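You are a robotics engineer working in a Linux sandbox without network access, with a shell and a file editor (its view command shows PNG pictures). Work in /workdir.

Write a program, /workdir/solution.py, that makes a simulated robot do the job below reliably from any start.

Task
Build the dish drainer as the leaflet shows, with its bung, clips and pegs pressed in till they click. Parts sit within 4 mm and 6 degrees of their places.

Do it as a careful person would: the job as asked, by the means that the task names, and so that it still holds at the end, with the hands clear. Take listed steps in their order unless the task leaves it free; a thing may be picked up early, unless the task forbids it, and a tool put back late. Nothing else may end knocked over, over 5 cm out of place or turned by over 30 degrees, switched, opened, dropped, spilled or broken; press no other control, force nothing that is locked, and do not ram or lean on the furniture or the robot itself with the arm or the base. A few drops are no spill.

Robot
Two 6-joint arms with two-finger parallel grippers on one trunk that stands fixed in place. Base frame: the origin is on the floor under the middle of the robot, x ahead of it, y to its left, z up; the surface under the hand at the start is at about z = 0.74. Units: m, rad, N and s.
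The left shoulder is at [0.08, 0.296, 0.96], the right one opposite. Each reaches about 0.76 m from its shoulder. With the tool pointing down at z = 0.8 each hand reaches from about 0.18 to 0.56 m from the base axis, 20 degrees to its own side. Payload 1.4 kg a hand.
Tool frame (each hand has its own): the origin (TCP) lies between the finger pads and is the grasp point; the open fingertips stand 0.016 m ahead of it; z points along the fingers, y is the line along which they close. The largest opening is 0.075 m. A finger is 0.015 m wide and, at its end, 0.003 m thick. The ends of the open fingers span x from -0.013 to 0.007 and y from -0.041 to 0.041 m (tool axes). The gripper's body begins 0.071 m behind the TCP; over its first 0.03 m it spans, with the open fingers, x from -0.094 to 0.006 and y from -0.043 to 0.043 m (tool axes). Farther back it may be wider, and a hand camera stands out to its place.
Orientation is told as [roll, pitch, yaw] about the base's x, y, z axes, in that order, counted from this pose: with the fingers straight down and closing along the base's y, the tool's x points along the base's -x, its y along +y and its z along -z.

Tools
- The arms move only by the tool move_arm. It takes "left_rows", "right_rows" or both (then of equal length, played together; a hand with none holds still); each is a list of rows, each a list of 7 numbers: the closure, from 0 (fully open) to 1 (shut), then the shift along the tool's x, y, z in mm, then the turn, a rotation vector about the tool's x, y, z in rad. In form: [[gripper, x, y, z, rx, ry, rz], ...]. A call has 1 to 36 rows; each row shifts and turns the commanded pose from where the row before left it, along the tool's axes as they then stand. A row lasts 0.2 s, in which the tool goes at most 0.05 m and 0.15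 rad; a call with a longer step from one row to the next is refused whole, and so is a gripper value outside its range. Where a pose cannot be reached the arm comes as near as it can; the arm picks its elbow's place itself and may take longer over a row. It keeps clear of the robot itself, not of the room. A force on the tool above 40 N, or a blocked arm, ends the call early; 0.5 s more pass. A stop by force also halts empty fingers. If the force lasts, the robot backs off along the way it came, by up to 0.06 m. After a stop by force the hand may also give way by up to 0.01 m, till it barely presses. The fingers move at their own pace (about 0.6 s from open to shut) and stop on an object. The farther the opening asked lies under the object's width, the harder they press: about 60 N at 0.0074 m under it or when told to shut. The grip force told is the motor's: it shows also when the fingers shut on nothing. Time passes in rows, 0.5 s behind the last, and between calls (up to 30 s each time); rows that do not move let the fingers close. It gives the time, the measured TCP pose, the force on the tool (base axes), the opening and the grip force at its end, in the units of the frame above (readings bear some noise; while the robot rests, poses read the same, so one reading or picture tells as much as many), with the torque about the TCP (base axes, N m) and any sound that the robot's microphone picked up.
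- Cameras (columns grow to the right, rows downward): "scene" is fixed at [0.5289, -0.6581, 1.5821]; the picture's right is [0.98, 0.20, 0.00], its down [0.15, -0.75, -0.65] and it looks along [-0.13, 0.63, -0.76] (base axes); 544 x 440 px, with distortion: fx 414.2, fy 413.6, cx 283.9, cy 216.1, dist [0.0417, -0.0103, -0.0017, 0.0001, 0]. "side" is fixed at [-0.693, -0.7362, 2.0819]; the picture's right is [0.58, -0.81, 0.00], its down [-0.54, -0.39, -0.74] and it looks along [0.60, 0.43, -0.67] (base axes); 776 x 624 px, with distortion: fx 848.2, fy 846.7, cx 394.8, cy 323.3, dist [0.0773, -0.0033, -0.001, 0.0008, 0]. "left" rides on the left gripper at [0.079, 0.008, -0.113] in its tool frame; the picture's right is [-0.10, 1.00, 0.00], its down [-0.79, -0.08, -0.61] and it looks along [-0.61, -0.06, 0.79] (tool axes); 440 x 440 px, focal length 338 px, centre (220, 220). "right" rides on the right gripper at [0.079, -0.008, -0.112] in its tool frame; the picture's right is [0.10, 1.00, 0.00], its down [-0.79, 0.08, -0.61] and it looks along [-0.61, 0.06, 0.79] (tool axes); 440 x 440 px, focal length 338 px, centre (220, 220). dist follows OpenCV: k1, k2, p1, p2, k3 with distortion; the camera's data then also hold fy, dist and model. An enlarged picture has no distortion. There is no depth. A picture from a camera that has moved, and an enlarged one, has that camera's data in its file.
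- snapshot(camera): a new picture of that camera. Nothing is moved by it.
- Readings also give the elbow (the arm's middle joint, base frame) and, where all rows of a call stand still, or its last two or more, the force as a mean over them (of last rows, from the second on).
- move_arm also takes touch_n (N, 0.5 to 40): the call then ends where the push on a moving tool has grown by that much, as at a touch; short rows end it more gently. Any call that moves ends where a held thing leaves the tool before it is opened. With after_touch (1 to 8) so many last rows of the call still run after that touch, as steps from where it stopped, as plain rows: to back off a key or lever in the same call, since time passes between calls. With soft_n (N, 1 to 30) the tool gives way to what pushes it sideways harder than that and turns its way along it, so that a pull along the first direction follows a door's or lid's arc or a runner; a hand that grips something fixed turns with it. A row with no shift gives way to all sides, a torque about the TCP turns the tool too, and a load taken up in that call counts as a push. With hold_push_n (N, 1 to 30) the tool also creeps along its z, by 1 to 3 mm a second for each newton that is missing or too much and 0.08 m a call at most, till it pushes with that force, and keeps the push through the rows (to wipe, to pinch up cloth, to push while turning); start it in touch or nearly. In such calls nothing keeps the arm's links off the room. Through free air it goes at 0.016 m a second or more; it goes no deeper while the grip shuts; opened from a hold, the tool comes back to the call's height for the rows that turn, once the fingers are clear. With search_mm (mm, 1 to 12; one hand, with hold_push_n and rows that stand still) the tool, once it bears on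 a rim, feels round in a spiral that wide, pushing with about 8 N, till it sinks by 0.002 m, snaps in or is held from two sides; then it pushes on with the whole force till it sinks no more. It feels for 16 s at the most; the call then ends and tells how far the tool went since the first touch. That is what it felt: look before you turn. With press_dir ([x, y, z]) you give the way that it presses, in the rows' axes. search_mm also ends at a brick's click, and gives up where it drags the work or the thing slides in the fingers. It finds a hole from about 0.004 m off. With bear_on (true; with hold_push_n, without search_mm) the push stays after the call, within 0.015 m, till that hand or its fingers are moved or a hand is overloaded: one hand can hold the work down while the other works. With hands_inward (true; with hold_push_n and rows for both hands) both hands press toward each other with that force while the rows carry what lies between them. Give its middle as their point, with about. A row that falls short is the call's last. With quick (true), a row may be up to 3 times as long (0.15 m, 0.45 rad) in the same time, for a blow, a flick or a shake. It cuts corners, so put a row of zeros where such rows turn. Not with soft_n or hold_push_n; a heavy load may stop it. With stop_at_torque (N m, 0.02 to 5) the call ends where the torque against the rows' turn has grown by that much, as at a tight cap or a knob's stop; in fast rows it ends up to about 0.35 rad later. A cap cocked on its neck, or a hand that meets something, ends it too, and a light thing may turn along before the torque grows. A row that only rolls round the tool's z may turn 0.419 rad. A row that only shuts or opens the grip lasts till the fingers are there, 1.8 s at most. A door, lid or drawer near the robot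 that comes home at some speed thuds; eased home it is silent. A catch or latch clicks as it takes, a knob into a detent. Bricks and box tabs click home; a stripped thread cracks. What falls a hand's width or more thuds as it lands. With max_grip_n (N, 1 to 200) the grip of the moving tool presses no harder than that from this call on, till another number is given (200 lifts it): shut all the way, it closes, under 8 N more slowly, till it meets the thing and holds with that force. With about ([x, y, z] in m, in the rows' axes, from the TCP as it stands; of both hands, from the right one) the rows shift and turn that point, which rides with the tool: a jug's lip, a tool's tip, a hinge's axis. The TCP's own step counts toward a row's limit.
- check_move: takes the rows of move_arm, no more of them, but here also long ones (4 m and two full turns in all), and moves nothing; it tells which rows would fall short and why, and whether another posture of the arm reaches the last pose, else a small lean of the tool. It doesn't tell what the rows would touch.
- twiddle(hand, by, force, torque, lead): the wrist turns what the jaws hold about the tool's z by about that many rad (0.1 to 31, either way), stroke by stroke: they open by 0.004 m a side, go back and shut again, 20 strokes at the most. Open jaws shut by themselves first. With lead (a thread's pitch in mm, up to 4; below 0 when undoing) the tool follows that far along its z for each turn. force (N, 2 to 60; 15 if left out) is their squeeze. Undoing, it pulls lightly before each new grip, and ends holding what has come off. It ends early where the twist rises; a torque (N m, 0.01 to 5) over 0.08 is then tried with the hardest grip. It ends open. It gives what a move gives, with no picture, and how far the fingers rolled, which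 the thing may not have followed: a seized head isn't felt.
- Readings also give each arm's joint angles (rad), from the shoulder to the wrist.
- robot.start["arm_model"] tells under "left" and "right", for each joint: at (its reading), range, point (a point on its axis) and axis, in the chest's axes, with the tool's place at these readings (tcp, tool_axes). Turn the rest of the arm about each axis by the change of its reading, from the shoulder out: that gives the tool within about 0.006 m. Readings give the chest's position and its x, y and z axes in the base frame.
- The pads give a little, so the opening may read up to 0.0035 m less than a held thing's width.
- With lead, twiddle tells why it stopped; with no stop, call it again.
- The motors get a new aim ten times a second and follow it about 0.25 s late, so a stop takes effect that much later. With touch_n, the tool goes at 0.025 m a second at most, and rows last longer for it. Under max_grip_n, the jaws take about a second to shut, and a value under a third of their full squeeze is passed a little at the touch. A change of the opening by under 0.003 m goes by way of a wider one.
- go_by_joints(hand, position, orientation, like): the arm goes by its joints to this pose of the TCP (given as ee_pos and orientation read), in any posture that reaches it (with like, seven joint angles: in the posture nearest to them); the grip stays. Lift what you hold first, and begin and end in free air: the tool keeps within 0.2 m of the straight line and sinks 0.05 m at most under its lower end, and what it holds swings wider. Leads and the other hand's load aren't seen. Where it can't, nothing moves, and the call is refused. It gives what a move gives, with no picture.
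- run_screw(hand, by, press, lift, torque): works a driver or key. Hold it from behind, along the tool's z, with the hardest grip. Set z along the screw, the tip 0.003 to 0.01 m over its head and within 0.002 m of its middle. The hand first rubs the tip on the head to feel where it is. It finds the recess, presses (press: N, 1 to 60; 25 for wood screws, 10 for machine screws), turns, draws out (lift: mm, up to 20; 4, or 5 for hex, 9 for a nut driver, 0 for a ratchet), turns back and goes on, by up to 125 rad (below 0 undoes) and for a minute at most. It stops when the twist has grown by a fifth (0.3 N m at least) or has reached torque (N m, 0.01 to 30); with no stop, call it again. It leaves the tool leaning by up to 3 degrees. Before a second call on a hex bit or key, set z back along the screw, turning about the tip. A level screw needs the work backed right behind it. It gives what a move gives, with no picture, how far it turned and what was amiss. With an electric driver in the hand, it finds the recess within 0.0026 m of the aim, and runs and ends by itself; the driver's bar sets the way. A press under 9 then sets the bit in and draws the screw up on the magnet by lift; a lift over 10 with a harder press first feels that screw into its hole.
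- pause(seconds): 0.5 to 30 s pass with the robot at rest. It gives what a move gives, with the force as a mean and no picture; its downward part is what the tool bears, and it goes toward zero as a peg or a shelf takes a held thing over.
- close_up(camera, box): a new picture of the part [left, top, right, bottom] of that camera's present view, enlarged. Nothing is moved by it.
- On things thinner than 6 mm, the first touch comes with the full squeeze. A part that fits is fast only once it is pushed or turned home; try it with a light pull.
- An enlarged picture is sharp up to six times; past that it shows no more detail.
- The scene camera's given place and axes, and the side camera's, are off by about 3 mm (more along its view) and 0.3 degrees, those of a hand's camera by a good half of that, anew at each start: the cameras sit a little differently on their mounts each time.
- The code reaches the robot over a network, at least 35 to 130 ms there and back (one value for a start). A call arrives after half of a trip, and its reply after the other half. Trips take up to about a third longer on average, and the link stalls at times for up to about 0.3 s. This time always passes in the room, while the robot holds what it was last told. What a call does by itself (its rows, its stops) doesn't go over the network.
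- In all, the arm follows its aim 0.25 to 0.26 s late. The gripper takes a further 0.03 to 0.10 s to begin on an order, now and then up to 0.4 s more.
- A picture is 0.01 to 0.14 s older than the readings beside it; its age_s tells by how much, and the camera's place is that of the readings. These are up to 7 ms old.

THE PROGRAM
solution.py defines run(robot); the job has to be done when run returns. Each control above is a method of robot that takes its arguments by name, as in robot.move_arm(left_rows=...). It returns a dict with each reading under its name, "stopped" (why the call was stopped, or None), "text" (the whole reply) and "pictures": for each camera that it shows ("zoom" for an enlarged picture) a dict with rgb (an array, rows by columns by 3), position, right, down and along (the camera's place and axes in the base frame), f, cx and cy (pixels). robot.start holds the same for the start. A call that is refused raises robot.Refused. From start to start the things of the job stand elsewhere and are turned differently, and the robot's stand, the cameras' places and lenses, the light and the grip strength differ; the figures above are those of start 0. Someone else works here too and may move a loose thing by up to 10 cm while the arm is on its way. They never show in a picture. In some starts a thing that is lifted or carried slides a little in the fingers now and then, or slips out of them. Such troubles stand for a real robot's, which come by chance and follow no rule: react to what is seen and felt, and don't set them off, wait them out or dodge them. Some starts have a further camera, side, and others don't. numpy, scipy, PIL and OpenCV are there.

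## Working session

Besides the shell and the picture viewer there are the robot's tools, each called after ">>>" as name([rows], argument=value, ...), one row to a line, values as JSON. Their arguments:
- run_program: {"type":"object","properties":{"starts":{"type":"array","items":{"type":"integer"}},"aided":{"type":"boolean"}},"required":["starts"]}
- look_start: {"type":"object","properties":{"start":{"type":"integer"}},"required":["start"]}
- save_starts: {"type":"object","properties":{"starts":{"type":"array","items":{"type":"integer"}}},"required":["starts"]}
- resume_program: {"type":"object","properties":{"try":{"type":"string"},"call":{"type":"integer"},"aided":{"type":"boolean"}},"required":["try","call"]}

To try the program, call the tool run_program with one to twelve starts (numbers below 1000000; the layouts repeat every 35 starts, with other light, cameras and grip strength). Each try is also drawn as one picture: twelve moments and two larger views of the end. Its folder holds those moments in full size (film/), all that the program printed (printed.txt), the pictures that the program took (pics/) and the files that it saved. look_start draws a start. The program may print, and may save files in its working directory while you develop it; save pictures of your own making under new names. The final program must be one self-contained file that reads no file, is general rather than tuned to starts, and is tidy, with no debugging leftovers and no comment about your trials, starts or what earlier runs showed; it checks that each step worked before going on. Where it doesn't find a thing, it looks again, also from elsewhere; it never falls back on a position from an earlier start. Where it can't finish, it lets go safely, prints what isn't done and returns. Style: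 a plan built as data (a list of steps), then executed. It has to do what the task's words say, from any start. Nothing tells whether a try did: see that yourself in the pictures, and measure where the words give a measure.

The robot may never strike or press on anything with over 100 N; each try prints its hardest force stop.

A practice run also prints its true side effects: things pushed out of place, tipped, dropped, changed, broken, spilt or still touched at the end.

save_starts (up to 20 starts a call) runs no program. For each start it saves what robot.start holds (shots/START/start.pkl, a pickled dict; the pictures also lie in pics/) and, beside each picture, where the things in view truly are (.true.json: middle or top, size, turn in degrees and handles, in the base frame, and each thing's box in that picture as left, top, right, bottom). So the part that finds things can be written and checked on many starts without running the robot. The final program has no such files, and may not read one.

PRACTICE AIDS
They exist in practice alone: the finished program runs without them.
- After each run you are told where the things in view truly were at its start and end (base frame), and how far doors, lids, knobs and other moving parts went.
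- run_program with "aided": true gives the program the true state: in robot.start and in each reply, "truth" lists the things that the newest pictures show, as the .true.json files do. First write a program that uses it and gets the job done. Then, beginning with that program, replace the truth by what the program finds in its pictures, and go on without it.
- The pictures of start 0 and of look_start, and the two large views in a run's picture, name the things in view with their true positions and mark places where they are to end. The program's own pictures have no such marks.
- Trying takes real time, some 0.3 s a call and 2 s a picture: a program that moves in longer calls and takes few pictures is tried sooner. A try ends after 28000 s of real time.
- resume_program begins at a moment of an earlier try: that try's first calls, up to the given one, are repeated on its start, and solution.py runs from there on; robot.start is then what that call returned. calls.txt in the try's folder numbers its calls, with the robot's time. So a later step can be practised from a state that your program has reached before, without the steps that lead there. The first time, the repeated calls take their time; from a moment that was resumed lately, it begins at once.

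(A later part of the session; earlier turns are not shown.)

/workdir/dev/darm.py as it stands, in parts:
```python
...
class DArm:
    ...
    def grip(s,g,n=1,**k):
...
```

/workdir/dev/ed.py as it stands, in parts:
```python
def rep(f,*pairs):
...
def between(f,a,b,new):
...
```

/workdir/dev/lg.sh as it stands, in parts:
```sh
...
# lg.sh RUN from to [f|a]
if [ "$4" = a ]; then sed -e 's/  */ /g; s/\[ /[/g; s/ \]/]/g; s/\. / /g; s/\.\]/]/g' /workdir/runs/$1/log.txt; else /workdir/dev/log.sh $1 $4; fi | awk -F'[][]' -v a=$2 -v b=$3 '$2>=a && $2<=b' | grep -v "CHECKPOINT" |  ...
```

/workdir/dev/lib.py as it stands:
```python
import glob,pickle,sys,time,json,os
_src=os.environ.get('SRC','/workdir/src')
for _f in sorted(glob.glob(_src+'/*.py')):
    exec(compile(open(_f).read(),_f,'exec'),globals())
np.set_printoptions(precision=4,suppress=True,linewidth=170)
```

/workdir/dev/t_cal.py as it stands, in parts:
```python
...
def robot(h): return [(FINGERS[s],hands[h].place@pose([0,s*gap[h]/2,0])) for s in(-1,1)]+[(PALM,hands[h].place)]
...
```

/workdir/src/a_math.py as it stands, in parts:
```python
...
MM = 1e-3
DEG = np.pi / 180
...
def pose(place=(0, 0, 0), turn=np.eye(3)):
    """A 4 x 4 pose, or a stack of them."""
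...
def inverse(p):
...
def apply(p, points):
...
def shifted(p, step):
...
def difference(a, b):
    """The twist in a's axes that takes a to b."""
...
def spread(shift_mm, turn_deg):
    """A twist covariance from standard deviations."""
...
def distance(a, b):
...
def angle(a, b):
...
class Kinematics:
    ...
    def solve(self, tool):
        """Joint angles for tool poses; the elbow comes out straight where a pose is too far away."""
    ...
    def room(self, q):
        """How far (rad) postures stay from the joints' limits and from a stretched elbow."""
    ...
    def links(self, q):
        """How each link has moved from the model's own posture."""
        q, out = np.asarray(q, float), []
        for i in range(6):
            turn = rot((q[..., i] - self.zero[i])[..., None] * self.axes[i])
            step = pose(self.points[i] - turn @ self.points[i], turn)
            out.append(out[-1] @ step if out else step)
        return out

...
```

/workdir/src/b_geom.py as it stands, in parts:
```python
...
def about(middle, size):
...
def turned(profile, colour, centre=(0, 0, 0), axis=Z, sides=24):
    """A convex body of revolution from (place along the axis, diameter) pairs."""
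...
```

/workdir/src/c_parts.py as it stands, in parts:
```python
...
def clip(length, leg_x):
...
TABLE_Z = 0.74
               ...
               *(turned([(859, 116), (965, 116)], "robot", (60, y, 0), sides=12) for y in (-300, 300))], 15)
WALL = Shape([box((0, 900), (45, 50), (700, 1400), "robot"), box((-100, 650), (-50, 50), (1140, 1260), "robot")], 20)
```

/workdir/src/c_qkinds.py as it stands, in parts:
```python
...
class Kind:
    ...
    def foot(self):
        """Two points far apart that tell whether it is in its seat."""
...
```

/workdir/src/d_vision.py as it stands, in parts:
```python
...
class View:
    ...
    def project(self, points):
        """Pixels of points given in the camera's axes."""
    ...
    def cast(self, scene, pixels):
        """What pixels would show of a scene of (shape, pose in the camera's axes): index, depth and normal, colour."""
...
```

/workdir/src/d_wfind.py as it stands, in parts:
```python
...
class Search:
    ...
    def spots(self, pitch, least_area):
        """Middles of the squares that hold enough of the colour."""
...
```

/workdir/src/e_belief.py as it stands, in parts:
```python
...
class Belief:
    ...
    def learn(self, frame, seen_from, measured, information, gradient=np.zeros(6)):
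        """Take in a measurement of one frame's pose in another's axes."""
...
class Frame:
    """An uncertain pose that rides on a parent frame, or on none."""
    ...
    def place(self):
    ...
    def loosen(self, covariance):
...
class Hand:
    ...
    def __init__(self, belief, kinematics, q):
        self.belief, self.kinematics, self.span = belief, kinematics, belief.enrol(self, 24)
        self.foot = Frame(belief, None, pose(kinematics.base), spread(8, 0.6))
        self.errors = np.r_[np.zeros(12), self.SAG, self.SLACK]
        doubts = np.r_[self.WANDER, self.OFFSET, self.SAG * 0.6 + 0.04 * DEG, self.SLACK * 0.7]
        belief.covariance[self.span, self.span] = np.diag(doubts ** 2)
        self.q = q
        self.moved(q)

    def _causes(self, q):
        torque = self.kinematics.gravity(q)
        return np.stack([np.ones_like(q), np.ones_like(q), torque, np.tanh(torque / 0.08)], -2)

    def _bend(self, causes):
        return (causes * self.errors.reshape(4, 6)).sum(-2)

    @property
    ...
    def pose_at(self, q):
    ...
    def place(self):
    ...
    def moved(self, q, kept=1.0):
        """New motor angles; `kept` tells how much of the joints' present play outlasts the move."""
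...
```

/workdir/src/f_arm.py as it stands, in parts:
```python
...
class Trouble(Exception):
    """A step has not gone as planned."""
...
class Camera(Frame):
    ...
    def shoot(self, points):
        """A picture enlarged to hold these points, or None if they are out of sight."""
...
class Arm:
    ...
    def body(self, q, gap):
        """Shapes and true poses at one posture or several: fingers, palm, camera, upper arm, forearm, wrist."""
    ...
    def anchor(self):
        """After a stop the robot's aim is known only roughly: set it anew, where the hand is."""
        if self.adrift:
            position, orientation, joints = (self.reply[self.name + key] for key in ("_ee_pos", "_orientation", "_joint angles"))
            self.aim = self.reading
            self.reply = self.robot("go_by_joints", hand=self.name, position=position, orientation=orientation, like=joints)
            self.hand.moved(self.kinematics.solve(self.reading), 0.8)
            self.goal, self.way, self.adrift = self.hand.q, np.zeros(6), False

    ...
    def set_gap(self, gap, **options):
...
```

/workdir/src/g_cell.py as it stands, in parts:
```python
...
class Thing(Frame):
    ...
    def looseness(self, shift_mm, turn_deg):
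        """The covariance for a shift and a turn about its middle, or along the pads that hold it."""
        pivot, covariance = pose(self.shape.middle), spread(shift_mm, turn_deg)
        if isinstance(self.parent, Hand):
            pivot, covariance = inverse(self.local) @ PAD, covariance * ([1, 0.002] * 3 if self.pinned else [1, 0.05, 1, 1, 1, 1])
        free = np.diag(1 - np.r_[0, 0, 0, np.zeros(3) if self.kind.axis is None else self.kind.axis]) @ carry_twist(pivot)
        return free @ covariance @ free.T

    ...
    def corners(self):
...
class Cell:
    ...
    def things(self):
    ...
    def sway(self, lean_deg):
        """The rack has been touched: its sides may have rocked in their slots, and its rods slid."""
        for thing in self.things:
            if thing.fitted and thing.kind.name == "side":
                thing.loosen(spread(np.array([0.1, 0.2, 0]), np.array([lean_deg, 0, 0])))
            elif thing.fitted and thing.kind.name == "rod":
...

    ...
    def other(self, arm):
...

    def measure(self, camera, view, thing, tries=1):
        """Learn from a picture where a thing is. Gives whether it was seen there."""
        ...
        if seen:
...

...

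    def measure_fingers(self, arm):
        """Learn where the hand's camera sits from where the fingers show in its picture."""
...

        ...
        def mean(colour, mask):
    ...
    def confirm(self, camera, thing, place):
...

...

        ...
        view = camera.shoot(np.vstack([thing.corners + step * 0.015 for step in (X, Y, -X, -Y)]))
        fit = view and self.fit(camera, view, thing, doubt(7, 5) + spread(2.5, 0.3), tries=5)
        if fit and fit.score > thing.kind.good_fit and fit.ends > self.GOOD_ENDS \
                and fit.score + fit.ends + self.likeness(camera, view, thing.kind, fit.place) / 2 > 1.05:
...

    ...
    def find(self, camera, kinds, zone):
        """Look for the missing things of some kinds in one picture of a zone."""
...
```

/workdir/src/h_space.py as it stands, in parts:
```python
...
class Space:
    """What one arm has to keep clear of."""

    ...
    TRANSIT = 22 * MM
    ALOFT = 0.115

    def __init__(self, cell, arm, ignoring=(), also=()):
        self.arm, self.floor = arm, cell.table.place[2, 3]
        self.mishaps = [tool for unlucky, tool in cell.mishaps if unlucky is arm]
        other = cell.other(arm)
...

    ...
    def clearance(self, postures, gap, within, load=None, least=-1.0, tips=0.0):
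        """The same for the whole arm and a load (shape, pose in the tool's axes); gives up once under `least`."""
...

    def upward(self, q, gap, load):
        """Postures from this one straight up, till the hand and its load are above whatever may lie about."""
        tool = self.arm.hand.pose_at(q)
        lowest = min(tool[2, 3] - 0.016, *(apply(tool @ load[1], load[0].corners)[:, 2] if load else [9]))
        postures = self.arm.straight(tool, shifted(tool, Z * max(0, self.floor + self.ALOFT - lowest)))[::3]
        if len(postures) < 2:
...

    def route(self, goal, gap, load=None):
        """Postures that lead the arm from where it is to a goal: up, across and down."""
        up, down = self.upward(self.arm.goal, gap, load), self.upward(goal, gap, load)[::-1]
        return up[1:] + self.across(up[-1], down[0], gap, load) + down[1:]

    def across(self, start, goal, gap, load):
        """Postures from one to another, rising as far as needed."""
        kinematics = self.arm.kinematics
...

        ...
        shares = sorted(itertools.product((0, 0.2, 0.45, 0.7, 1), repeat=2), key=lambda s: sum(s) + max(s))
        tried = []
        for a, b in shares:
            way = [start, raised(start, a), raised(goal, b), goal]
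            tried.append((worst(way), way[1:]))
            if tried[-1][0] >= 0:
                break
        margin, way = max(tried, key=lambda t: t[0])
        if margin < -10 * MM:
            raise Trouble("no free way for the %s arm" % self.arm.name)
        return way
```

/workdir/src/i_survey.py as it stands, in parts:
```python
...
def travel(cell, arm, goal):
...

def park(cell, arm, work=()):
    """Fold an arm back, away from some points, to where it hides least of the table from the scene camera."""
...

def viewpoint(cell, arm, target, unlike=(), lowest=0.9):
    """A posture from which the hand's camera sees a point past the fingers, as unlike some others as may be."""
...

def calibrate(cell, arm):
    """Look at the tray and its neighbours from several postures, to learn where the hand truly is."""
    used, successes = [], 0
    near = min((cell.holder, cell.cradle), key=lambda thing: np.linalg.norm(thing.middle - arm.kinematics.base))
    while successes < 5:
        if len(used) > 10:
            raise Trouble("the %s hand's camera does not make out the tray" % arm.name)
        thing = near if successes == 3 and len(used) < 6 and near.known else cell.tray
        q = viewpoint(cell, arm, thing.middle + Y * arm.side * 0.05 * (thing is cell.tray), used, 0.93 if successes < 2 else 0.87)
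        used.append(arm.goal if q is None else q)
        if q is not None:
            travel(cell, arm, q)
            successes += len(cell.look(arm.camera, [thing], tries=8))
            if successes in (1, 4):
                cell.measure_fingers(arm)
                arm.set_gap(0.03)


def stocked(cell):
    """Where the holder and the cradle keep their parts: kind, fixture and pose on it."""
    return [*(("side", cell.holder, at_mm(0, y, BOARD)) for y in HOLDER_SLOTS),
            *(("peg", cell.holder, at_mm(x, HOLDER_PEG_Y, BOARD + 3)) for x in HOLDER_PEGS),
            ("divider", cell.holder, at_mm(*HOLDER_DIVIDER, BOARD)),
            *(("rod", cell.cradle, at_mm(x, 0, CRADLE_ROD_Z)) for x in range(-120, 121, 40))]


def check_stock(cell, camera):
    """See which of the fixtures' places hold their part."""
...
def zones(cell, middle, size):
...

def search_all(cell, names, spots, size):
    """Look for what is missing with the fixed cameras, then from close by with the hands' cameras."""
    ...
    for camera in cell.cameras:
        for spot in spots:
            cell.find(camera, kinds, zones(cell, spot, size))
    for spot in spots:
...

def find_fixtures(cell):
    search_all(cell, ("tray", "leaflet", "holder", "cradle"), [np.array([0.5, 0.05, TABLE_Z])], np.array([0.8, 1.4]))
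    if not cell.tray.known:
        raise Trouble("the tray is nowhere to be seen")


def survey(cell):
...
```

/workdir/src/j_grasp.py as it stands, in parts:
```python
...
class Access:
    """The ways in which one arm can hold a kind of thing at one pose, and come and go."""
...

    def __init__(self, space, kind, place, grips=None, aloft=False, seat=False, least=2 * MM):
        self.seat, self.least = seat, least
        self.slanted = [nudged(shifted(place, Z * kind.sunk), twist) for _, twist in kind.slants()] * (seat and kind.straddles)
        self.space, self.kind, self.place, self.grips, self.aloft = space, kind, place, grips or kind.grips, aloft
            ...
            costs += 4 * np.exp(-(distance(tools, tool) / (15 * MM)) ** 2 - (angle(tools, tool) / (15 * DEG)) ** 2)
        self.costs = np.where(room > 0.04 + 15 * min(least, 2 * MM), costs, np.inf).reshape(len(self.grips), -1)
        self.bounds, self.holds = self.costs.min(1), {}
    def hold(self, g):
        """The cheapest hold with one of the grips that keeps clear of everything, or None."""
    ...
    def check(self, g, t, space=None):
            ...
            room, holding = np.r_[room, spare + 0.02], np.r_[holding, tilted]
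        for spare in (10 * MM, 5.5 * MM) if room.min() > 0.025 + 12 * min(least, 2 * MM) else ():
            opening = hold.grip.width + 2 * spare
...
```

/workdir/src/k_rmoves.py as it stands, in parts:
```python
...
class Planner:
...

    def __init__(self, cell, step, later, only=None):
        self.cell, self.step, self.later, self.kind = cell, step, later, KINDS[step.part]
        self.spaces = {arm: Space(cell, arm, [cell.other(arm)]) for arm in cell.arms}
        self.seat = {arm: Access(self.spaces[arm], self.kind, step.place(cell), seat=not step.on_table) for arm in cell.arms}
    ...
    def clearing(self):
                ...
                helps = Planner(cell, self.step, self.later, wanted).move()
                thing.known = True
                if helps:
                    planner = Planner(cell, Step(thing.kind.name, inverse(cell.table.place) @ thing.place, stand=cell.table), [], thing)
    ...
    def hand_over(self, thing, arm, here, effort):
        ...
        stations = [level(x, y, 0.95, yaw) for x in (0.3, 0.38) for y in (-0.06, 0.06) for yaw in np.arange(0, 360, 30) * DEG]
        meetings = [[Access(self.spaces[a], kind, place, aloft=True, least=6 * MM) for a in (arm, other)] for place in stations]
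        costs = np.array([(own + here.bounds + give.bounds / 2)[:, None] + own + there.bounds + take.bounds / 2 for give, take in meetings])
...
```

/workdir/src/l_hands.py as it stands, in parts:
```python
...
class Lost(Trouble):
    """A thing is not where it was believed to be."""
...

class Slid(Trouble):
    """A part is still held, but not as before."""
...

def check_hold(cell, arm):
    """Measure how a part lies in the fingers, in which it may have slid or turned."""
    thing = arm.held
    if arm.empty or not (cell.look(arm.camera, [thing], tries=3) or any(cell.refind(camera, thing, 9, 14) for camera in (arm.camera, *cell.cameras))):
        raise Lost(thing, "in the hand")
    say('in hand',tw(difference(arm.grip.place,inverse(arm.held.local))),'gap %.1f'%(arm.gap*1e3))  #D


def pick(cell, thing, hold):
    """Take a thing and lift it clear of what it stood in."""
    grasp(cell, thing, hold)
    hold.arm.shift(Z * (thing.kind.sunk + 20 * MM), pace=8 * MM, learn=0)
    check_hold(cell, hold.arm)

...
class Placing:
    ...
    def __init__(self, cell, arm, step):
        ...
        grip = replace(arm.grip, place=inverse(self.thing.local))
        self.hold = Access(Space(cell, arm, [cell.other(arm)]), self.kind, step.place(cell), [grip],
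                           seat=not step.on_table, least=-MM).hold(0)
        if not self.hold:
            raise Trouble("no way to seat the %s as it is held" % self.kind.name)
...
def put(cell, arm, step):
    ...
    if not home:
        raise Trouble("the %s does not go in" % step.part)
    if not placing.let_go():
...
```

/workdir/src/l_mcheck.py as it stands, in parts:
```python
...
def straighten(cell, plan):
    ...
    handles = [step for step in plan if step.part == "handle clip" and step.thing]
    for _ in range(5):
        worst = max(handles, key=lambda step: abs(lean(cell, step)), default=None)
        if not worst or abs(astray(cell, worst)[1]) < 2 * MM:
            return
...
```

```bash
cd /workdir/dev; python - <<'E'
from ed import *
# routes
rep('src/h_space.py',"""    ALOFT = 0.115

    def __init__(self, cell, arm, ignoring=(), also=()):
        self.arm, self.floor = arm, cell.table.place[2, 3]
""","""
    def __init__(self, cell, arm, ignoring=(), also=(), least=2 * MM):
        self.arm, self.floor, self.least = arm, cell.table.place[2, 3], least
""",
'''    def upward(self, q, gap, load):
        """Postures from this one straight up, till the hand and its load are above whatever may lie about."""''',
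'''    def upward(self, q, gap, load, height):
        """Postures from this one straight up, till the hand and its load are so high over the table."""''',
"self.floor + self.ALOFT - lowest","self.floor + height - lowest",
"""        up, down = self.upward(self.arm.goal, gap, load), self.upward(goal, gap, load)[::-1]
        return up[1:] + self.across(up[-1], down[0], gap, load) + down[1:]
""","""        tried = []
        for height in (0.115, 0.19, 0.25):
            up, down = self.upward(self.arm.goal, gap, load, height), self.upward(goal, gap, load, height)[::-1]
            margin, across = self.across(up[-1], down[0], gap, load)
            tried.append((margin, up[1:] + across + down[1:]))
            if margin > -2 * MM:
                break
        margin, way = max(tried, key=lambda t: t[0])
        if margin < -10 * MM:
            raise Trouble("no free way for the %s arm" % self.arm.name)
        return way
""",
'"""Postures from one to another, rising as far as needed."""','"""Postures from one to another, rising as far as needed, and by how much they keep their distance."""',
"""        margin, way = max(tried, key=lambda t: t[0])
        if margin < -10 * MM:
            raise Trouble("no free way for the %s arm" % self.arm.name)
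        return way""".replace("        return way","        return way",1)+"",
"""        margin, way = max(tried, key=lambda t: t[0])
        if margin < -10 * MM:
            raise Trouble("no free way for the %s arm" % self.arm.name)
        return way""") if False else None
E
python - <<'E'
import sys; sys.path.insert(0,'/workdir/dev')
from ed import *
f='src/h_space.py'
between(f,"        margin, way = max(tried, key=lambda t: t[0])",None,"        return max(tried, key=lambda t: t[0])\n")
rep(f,"""    ALOFT = 0.115

    def __init__(self, cell, arm, ignoring=(), also=()):
        self.arm, self.floor = arm, cell.table.place[2, 3]
""","""
    def __init__(self, cell, arm, ignoring=(), also=(), least=2 * MM):
        self.arm, self.floor, self.least = arm, cell.table.place[2, 3], least
""",
'''    def upward(self, q, gap, load):
        """Postures from this one straight up, till the hand and its load are above whatever may lie about."""''',
'''    def upward(self, q, gap, load, height):
        """Postures from this one straight up, till the hand and its load are so high over the table."""''',
"self.floor + self.ALOFT - lowest","self.floor + height - lowest",
"""        up, down = self.upward(self.arm.goal, gap, load), self.upward(goal, gap, load)[::-1]
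        return up[1:] + self.across(up[-1], down[0], gap, load) + down[1:]
""","""        tried = []
        for height in (0.115, 0.19, 0.25):
            up, down = self.upward(self.arm.goal, gap, load, height), self.upward(goal, gap, load, height)[::-1]
            margin, across = self.across(up[-1], down[0], gap, load)
            tried.append((margin, up[1:] + across + down[1:]))
            if margin > -2 * MM:
                break
        margin, way = max(tried, key=lambda t: t[0])
        if margin < -10 * MM:
            raise Trouble("no free way for the %s arm" % self.arm.name)
        return way
""",
'"""Postures from one to another, rising as far as needed."""','"""Postures from one to another, rising as far as needed, and by how much they keep their distance."""')
# least lives in Space
rep('src/j_grasp.py',"aloft=False, seat=False, least=2 * MM):\n        self.seat, self.least = seat, least\n","aloft=False, seat=False):\n        self.seat, self.least = seat, 6 * MM if aloft else space.least\n",
"0.04 + 15 * min(least, 2 * MM)","0.04 + 15 * space.least",
"0.025 + 12 * min(least, 2 * MM)","0.025 + 12 * self.space.least")
rep('src/k_rmoves.py',"aloft=True, least=6 * MM)","aloft=True)",
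"def __init__(self, cell, step, later, only=None):","def __init__(self, cell, step, later, only=None, least=2 * MM):",
"Space(cell, arm, [cell.other(arm)]) for arm in cell.arms}","Space(cell, arm, [cell.other(arm)], least=least) for arm in cell.arms}")
rep('src/l_hands.py',"""        self.hold = Access(Space(cell, arm, [cell.other(arm)]), self.kind, step.place(cell), [grip],
                           seat=not step.on_table, least=-MM).hold(0)
""","""        space = Space(cell, arm, [cell.other(arm)], least=-MM)
        self.hold = Access(space, self.kind, step.place(cell), [grip], seat=not step.on_table).hold(0)
""")
# belief
rep('src/e_belief.py',"""        doubts = np.r_[self.WANDER, self.OFFSET, self.SAG * 0.6 + 0.04 * DEG, self.SLACK * 0.7]
        belief.covariance[self.span, self.span] = np.diag(doubts ** 2)
        self.q = q
        self.moved(q)
""","""        self.q = q
        self.forget(1)
        self.moved(q)

    def forget(self, share):
        \"\"\"Doubt what has been learnt, by a share of the doubt that there was at first.\"\"\"
        doubts = np.r_[self.WANDER, self.OFFSET, self.SAG * 0.6 + 0.04 * DEG, self.SLACK * 0.7]
        self.belief.covariance[self.span, self.span] += np.diag((share * doubts) ** 2)
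        self.foot.loosen(spread(8 * share, 0.6 * share))
""","Frame(belief, None, pose(kinematics.base), spread(8, 0.6))","Frame(belief, None, pose(kinematics.base))")
# cell
f='src/g_cell.py'
rep(f,"""        free = np.diag(1 -""","""        elif not self.kind.grips:
            covariance = covariance * [1, 1, 0, 0, 0, 0.2]
        free = np.diag(1 -""",
'''"""The covariance for a shift and a turn about its middle, or along the pads that hold it."""''',
'''"""The covariance for a shift and a turn about its middle: along the pads that hold it, or a fixture's along the table."""''',
'''        """The rack has been touched: its sides may have rocked in their slots, and its rods slid."""
''','''        """The rack has been touched: it may have shifted, its sides rocked in their slots, and its rods slid."""
        self.tray.loosen(self.tray.looseness(0.2, 0.15))
''')
between(f,"    def measure(self","    def measure_fingers",'''    def measure(self, camera, view, thing, tries=1, good=None):
        """Learn from a picture where a thing is. Gives whether it was seen there."""
        fit, good = self.fit(camera, view, thing, tries=tries), good or thing.kind.good_fit
        movable = not thing.fitted if thing.kind.grips else camera in self.cameras
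        if fit.count and thing.known and movable and (fit.score < good + 0.1 or fit.surprise > 4):
            relative, doubt = self.belief.doubt(thing, camera)
            slack = doubt + thing.looseness(4, 4)
            wide = self.fit(camera, view, thing, slack, 3)
            if wide.score > max(fit.score + 0.14, good + 0.08) or (fit.surprise > 4 and wide.score > self.SURE_FIT):
                off = np.linalg.solve(slack @ wide.information + np.eye(6), slack @ wide.information @ difference(relative, wide.place))
                thing.loosen(thing.looseness(1.5 + np.linalg.norm(off[:3]) / MM / 2, 1 + np.linalg.norm(off[3:]) / DEG / 2))
                fit = wide
        seen = fit.score > good and fit.surprise < 5
        if seen:
            trust = np.clip((fit.score - thing.kind.good_fit + 0.07) / 0.3, 0, 1) ** 2
            self.belief.learn(thing, camera, fit.place, fit.information * trust, fit.gradient * trust)
            self.keep_up(thing)
        return seen

    def keep_up(self, thing):
        """Nothing that lies on the table reaches down into it."""
        for _ in range(2 * (thing.parent is self.table)):
            lowest = thing.shape.corners[apply(thing.local, thing.shape.corners)[:, 2].argmin()]
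            depth, up = -apply(thing.local, lowest[None])[0, 2], thing.local[2, :3]
            slope = np.r_[up, np.cross(lowest, up)]
            if depth > MM:
                self.belief.learn(thing, self.table, shifted(thing.local, Z * depth), np.outer(slope, slope) / (0.5 * MM) ** 2)

    def look(self, camera, things, points=None, tries=1, good=None):
        """Take a picture of some points, or of the last thing, and measure each thing in it. Gives those seen."""
        points = things[-1].corners if points is None else points
        doubt = np.sqrt(np.trace(self.belief.doubt(things[-1], camera)[1][:3, :3]))
        view = camera.shoot(np.vstack([points + step * (2 * doubt + 5 * MM) for step in (X, Y, -X, -Y)]))
        return [thing for thing in things if view and self.measure(camera, view, thing, tries, good)]

    def refind(self, camera, thing, shift_mm, turn_deg, margin=0.08):
        """Seek a thing that may have slid and turned by about this much."""
        slack = thing.looseness(shift_mm, turn_deg)
        view = camera.shoot(np.vstack([thing.corners + step * 2 * shift_mm * MM for step in (X, Y, Z, -X, -Y, -Z)]))
        fit = view and self.fit(camera, view, thing, self.belief.doubt(thing, camera)[1] + slack, 14)
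        if not fit or fit.score < thing.kind.good_fit + margin or fit.count < 80:
            return False
        thing.loosen(slack * 4)
        self.belief.learn(thing, camera, fit.place, fit.information, fit.gradient)
        self.keep_up(thing)
        return True

''')
rep(f,"""        fit = view and self.fit(camera, view, thing, doubt(7, 5) + spread(2.5, 0.3), tries=5)
""","""        askew = np.sqrt(np.diag(self.belief.doubt(self.table, camera)[1])[3:].mean()) / DEG
        fit = view and self.fit(camera, view, thing, doubt(7, 5) + spread(2.3 + 3 * askew, 0.2 + askew), tries=5 + int(3 * askew))
""","""            thing.known = True
        return thing.known""","""            self.keep_up(thing)
            thing.known = True
        return thing.known""")
# arm
rep('src/f_arm.py',"""            self.aim = self.reading
            self.reply = self.robot("go_by_joints", hand=self.name, position=position, orientation=orientation, like=joints)
""","""            with suppress(Trouble):
                self.reply, self.aim = self.robot("go_by_joints", hand=self.name, position=position, orientation=orientation, like=joints), self.reading
""")
rep('src/c_parts.py',"box((0, 900), (45, 50), (700, 1400), \"robot\"), box((-100, 650), (-50, 50)","box((-400, 900), (45, 50), (700, 1400), \"robot\"), box((-400, 650), (-50, 50)")
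# survey
f='src/i_survey.py'
between(f,"def park(","def viewpoint",'''TABLE_TOP = np.array([(x, y, TABLE_Z) for x in np.arange(0.2, 0.7, 0.04) for y in np.arange(-0.48, 0.55, 0.04)])


def hidden(cell, arm, q, spots):
    """Which spots an arm in this posture hides from the scene camera."""
    lens = cell.cameras[0].lens
    back = inverse(lens.place)
    return lens.cast([(shape, back @ place) for shape, place in arm.body(q, arm.OPEN)], lens.project(apply(back, spots)))[0] >= 0


def park(cell, arm, work=(), spots=TABLE_TOP):
    """Fold an arm back, away from the work, to where it hides the fewest spots."""
    postures = np.array([[arm.side * swivel * DEG, -0.55, 1.95, 1.35, np.pi / 2, 0] for swivel in (-20, 5, 30, 55, 80, 105, 130)])
    postures = postures[arm.kinematics.room(postures) > 0.1]
    free = Space(cell, arm).clearance(postures, arm.OPEN, 0.03)
    costs = [hidden(cell, arm, q, spots).sum() + 4 * abs(q[0]) + 1e5 * (0.03 - clear) - 5 * np.allclose(q, arm.goal)
             + sum(500 * max(0, 0.36 - np.linalg.norm((arm.hand.pose_at(q)[:3, 3] - point)[:2])) for point in work)
             for q, clear in zip(postures, free)]
    goal = postures[np.argmin(costs)]
    if abs(goal - arm.goal).max() > 0.01:
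        travel(cell, arm, goal)


''')
between(f,"def calibrate(","def stocked",'''def calibrate(cell, arm):
    """Look at the tray and its neighbours from several postures, to learn where the hand truly is."""
    used, successes = [], 0
    near = min((cell.holder, cell.cradle), key=lambda thing: np.linalg.norm(thing.middle - arm.kinematics.base))
    while successes < 5:
        if len(used) > 18:
            raise Trouble("the %s hand's camera does not make out the tray" % arm.name)
        thing = near if successes == 3 and len(used) < 6 and near.known else cell.tray
        q = viewpoint(cell, arm, thing.middle + Y * arm.side * 0.05 * (thing is cell.tray), used, 0.93 if successes < 2 else 0.87)
        good = max(0.6 - 0.012 * (len(used) - successes), 0.48) if thing is cell.tray else 0.44
        used.append(arm.goal if q is None else q)
        if q is None:
            continue
        travel(cell, arm, q)
        if not cell.look(arm.camera, [thing], tries=8, good=good):
            arm.hand.forget(0.4)
            successes = min(successes, 2)
            if not cell.look(arm.camera, [thing], tries=14, good=good):
                continue
        successes += 1
        if successes in (1, 4):
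            cell.measure_fingers(arm)
            arm.set_gap(0.03)
    park(cell, arm)


''')
between(f,"def search_all(","    for spot in spots:\n        for step",'''def views_past_arms(cell):
    """The fixed cameras; and the scene camera again, with the arms parked elsewhere, while they have hidden anything."""
    yield from cell.cameras
    unseen = TABLE_TOP
    for _ in range(2):
        unseen = unseen[np.any([hidden(cell, arm, arm.goal, unseen) for arm in cell.arms], 0)]
        if len(unseen) < 5:
            return
        for arm in cell.arms:
            park(cell, arm, spots=unseen)
        yield cell.cameras[0]


def search_all(cell, names, spots, size):
    """Look for what is missing with the fixed cameras, then from close by with the hands' cameras."""
    kinds = [KINDS[name] for name in names]
    for camera in views_past_arms(cell):
        for spot in spots:
            cell.find(camera, kinds, zones(cell, spot, size))
        if not any(map(cell.missing, kinds)):
            return
''')
rep(f,"""        calibrate(cell, arm)
        park(cell, arm)
""","""        calibrate(cell, arm)
""","""    find_fixtures(cell)
    for camera in cell.cameras:
        cell.look(camera, [cell.tray])
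""","""    find_fixtures(cell)
    for arm in cell.arms:
        park(cell, arm)
    for camera in cell.cameras:
        cell.look(camera, [cell.tray])
""")
# hands
f='src/l_hands.py'
between(f,"def check_hold(","def pick(",'''def check_hold(cell, arm):
    """Measure how a part lies in the fingers, in which it may have slid or turned."""
    thing, before = arm.held, arm.held.local
    if arm.empty or not (cell.look(arm.camera, [thing], tries=3)
                         or any(cell.refind(camera, thing, 9, 14) for camera in (arm.camera, *cell.cameras))):
        raise Lost(thing, "in the hand")
    if distance(before, thing.local) > 5 * MM or angle(before, thing.local) > 5 * DEG:
        if any(cell.refind(camera, thing, 9, 7, margin=0.2) for camera in cell.cameras):
            cell.look(arm.camera, [thing])
    say('in hand',tw(difference(arm.grip.place,inverse(arm.held.local))),'gap %.1f'%(arm.gap*1e3))  #D


''')
rep(f,'''class Slid(Trouble):''','''class Jammed(Trouble):
    """A part has missed its seat time after time."""


class Slid(Trouble):''','raise Trouble("the %s does not go in" % step.part)','raise Jammed("the %s does not go in" % step.part)')
rep('src/l_mcheck.py',"[1]) < 2 * MM","[1]) < 1.6 * MM","range(5)","range(6)")
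E
sed -n 1,25p ../src/a_math.py; grep -n "pop" ../runs/031_start15/log.txt; ./lg.sh 031_start15 612 640 | cut -c1-100
```

```text
import itertools
import re
from dataclasses import dataclass, field, replace
from functools import cached_property

import cv2
import numpy as np
from scipy.spatial import ConvexHull
from scipy.spatial.transform import Rotation

MM = 1e-3
DEG = np.pi / 180
X, Y, Z = np.eye(3)
HANDS = ("left", "right")
FINGERS_DOWN = np.diag([-1.0, 1.0, -1.0])


# ---------------------------------------------------------------- poses

def unit(v):
    return v / np.maximum(np.linalg.norm(v, axis=-1, keepdims=True), 1e-12)


def rot(vector):
    return Rotation.from_rotvec(vector).as_matrix()
912:[622]    >> ['heard: pop']
[613] line up [-1.2 0.6 19.1] [0.2 0.1 -0.1]
[616] line up [-1 0.2 21.3] [0 0 -0.1]
[618] down [-1.6 0.3 -0.7] [0.2 0.4 -0.1]
[621] home? True 0.5 0.1 [-0.4 0.2 0.1] [0.1 0.1 -0.1]
[622] >> ['heard: pop']
[625] left True 1.1 0.4 [0 -1 0.3] [-0.1 0.1 -0.1]
[625] ===== divider0 right cost 5.3 [0 0 94] lean 30 relay
[632] at grip [-0.1 0.2 0.3] [0.3 0.1 -0.2] short 0.0
[633] closed gap 1.9 51.9 [-0.5 0 0] [0.1 0 -0.2]
[635] in hand [1.2 0 -0.2] [0 0.2 0.1] gap 1.9
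```

```bash
cd /workdir; ls; wc -l src/*.py; df -h . | tail -1; cat solution.py; cat dev/devrun.py
```

```text
dev
pics
runs
shots
solution.py
src
start0
   199 src/a_math.py
   104 src/b_geom.py
    96 src/c_parts.py
   106 src/c_qkinds.py
   247 src/d_vision.py
    79 src/d_wfind.py
   156 src/e_belief.py
   205 src/f_arm.py
   233 src/g_cell.py
   100 src/h_space.py
   173 src/i_survey.py
    92 src/j_grasp.py
    51 src/k_plan.py
   149 src/k_rmoves.py
   272 src/l_hands.py
    52 src/l_mcheck.py
   105 src/m_job.py
  2419 total
/dev/vda        252G   32G   50G  40% /
import sys; sys.path.insert(0,'/workdir/dev')
from devrun import *
@wrap
def run(cell): job(cell)
import lib
from lib import *
from models import draw
import traceback,io
from PIL import Image
G=lib.__dict__
STATE=dict(n=0,calls=0,truth={},fits=[],verb=True)
def tag(thing): return thing.kind.name.replace(' ','_')+str(STATE['cell'].stock[thing.kind.name].index(thing))
def say(*a): print('[%d]'%STATE['calls'],*a,file=STATE['log'],flush=True)
G['say']=say; G['tag']=tag; G['print']=say
def tw(d): return '%s %s'%((d[:3]*1e3).round(1),(d[3:]/DEG).round(1))
G['tw']=tw
class Spy:
    def __init__(s,robot): s._r=robot; s.start=robot.start; s.Refused=robot.Refused
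    def __getattr__(s,name):
        f=getattr(s._r,name)
        def call(**k):
            r=f(**k); STATE['calls']+=1
            if r.get('truth'): STATE['truth']=r['truth']
            if name=='move_arm':
                odd=[l for l in r['text'].split('\n') if l and not l.startswith(('left_','right_','chest','clock','stops so far')) and 'joints allow' not in l]
                if odd: say('   >>',[o.replace('the force on the tool changed by as much as was asked; the commanded pose now lies on the row\'s line, as far along as the tool got','touch') for o in odd])
            return r
        return call
_fit=Cell.fit
def fit(self,camera,view,thing,*a,**k):
    rel,cov=self.belief.doubt(thing,camera); f=_fit(self,camera,view,thing,*a,**k); STATE['n']+=1; n=STATE['n']
    d=difference(rel,f.place)
    say('  fit',n,camera.name,tag(thing),'%.2f'%f.score,f.count,'sur %.1f'%f.surprise,'e%.2f'%f.ends,tw(d))
    oth=[(s.__dict__.setdefault('label',None),p) for s,p in self.backdrop(camera,thing)]
    if not hasattr(view,'id'):
        view.id='%s/v/%04d.jpg'%(os.getcwd(),n); view.id='v/%04d.png'%n; Image.fromarray(np.clip(view.image,0,255).astype('uint8')).save(view.id,compress_level=1); view.id=n
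    STATE['fits'].append(dict(n=n,call=STATE['calls'],view=view.id,f=view.f,centre=view.centre,cam=camera.name,camplace=camera.place,kind=thing.kind.name,tag=tag(thing),rel=rel,cov=cov,place=f.place,score=f.score,others=oth,held=isinstance(thing.parent,Hand),fitted=thing.fitted))
    return f
Cell.fit=fit
_like=Cell.likeness
def like(self,*a):
    r=_like(self,*a); say('     likeness %.2f'%r); return r
Cell.likeness=like
for _k,_v in list(G.items()):
    if isinstance(_v,Shape): _v.label=_k
for _s in (-1,1): FINGERS[_s].label=_s
class P(pickle.Pickler):
    def persistent_id(s,o):
        if isinstance(o,Spy): return ('robot',0)
        if isinstance(o,Kind): return ('kind',o.name)
        if isinstance(o,Shape) and getattr(o,'label',None) is not None: return ('shape',o.label)
class U(pickle.Unpickler):
    def persistent_load(s,i):
        return STATE.get('robot') if i[0]=='robot' else KINDS[i[1]] if i[0]=='kind' else FINGERS[i[1]] if i[1] in (-1,1) else G.get(i[1],POSTS)
def checkpoint(cell,note=''):
    P(open('ck%04d.pkl'%STATE['calls'],'wb')).dump((cell,STATE['n'])); say('CHECKPOINT',note)
G['checkpoint']=checkpoint
def restore(run,call):
    d='/workdir/runs/'+run if os.path.isdir('/workdir/runs/'+run) else sorted(glob.glob('/workdir/runs/%s*'%run))[-1]
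    cell,STATE['n']=U(open(d+'/ck%04d.pkl'%call,'rb')).load(); STATE['calls']=call; STATE['cell']=cell
    for g in cell.stock.values():
        for t in g: t.shape=t.kind.shape; t.__dict__.setdefault('pinned',True)
    for a in cell.arms: a.__dict__.setdefault('adrift',False); a.__dict__.setdefault('dropped',False)
    if not hasattr(cell,'robot'):
        cell.robot=Link(STATE['robot']) if STATE.get('robot') else None
        for o in cell.arms+cell.cameras+[a.camera for a in cell.arms]: o.robot=cell.robot
        for t in cell.stock['peg']:
            if t.parent is cell.holder: t.reset(cell.holder,at_mm(min(HOLDER_PEGS,key=lambda x:abs(x*MM-t.local[0,3])),-70,11),spread(.5,.5))
    if 'beam' not in cell.stock:
        cell.beam=Thing(cell.belief,KINDS['beam']); cell.beam.loosen(spread(.5,.03)); cell.beam.known=True; cell.stock['beam']=[cell.beam]; cell.mishaps=[]; cell.attempt=None; cell.room[0]=(POSTS,np.eye(4))
        if STATE.get('robot'): cell.look(cell.cameras[0],[cell.beam])
        elif 'start' in run:
            v=View.of(pickle.load(open('/workdir/shots/%s/start.pkl'%run.split('start')[1],'rb'))['pictures']['scene']); cam=cell.cameras[0]
            f=_fit(cell,cam,v,cell.beam,spread(np.array([7,3,.5]),.1)); cell.belief.learn(cell.beam,cam,f.place,f.information,f.gradient)
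    for a,b in zip(getattr(cell,'plan',()),leaflet()): a.seat=b.seat; a.__dict__.setdefault('stand',None)
    return cell
def report(cell):
    for t in cell.things:
        say(tag(t),(t.middle*1e3).round(1),'yaw %.1f'%(heading(t.place)/DEG),'tilt %.1f'%(np.arccos(min(1,t.place[2,2]))/DEG))
    say('missing',[tag(t) for g in cell.stock.values() for t in g if not t.known])
def plan(cell):
    if not hasattr(cell,'plan'): cell.plan=leaflet()
    return cell.plan
def wrap(body=None,resume=None):
    if body is None: return lambda b: wrap(b,resume)
    def run(robot):
        os.makedirs('v',exist_ok=True); STATE['log']=open('log.txt','w'); t0=time.time()
        STATE['robot']=Spy(robot)
        cell=STATE['cell']=restore(*resume) if resume else Cell(STATE['robot'])
        try: body(cell)
        except Exception: traceback.print_exc(-2,file=STATE['log']); print(traceback.format_exc().split('\n')[-2])
        pickle.dump(STATE['fits'],open('fits.pkl','wb'))
        pickle.dump(dict(things=[(t.kind.name,t.place) for t in cell.things],room=[p for s,p in cell.room],
            hands=[(a.hand.errors,a.hand.foot.local) for a in cell.arms]),open('cell.pkl','wb'))
        checkpoint(cell,'end')
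        say('real time %.0f cpu %.0f'%(time.time()-t0,time.process_time()))
    return run
def truths(*names,zmin=0):
    T=STATE['truth']; T=T.get('things',[]) if isinstance(T,dict) else T
    return ' '.join('%s%s/%s'%(t['name'].split()[-1][0],np.round(np.array(t['centre'])*1e3).astype(int).tolist(),t['tilt']) for t in T if any(n in t['name'] for n in names) and t['centre'][2]>zmin).replace(', ',',')
def job(cell,fresh=True,until=None):
    PL=plan(cell)
    try:
        if fresh: survey(cell)
        for i,step in enumerate(PL):
            if step.part==until: return
            carry_out(cell,step,PL[i+1:])
        withdraw(cell); straighten(cell,PL)
    except Trouble as e: say('GAVE UP',e); checkpoint(cell,'gave up')
    withdraw(cell)
    say('UNDONE',[s.part for s in PL if not s.thing])
```

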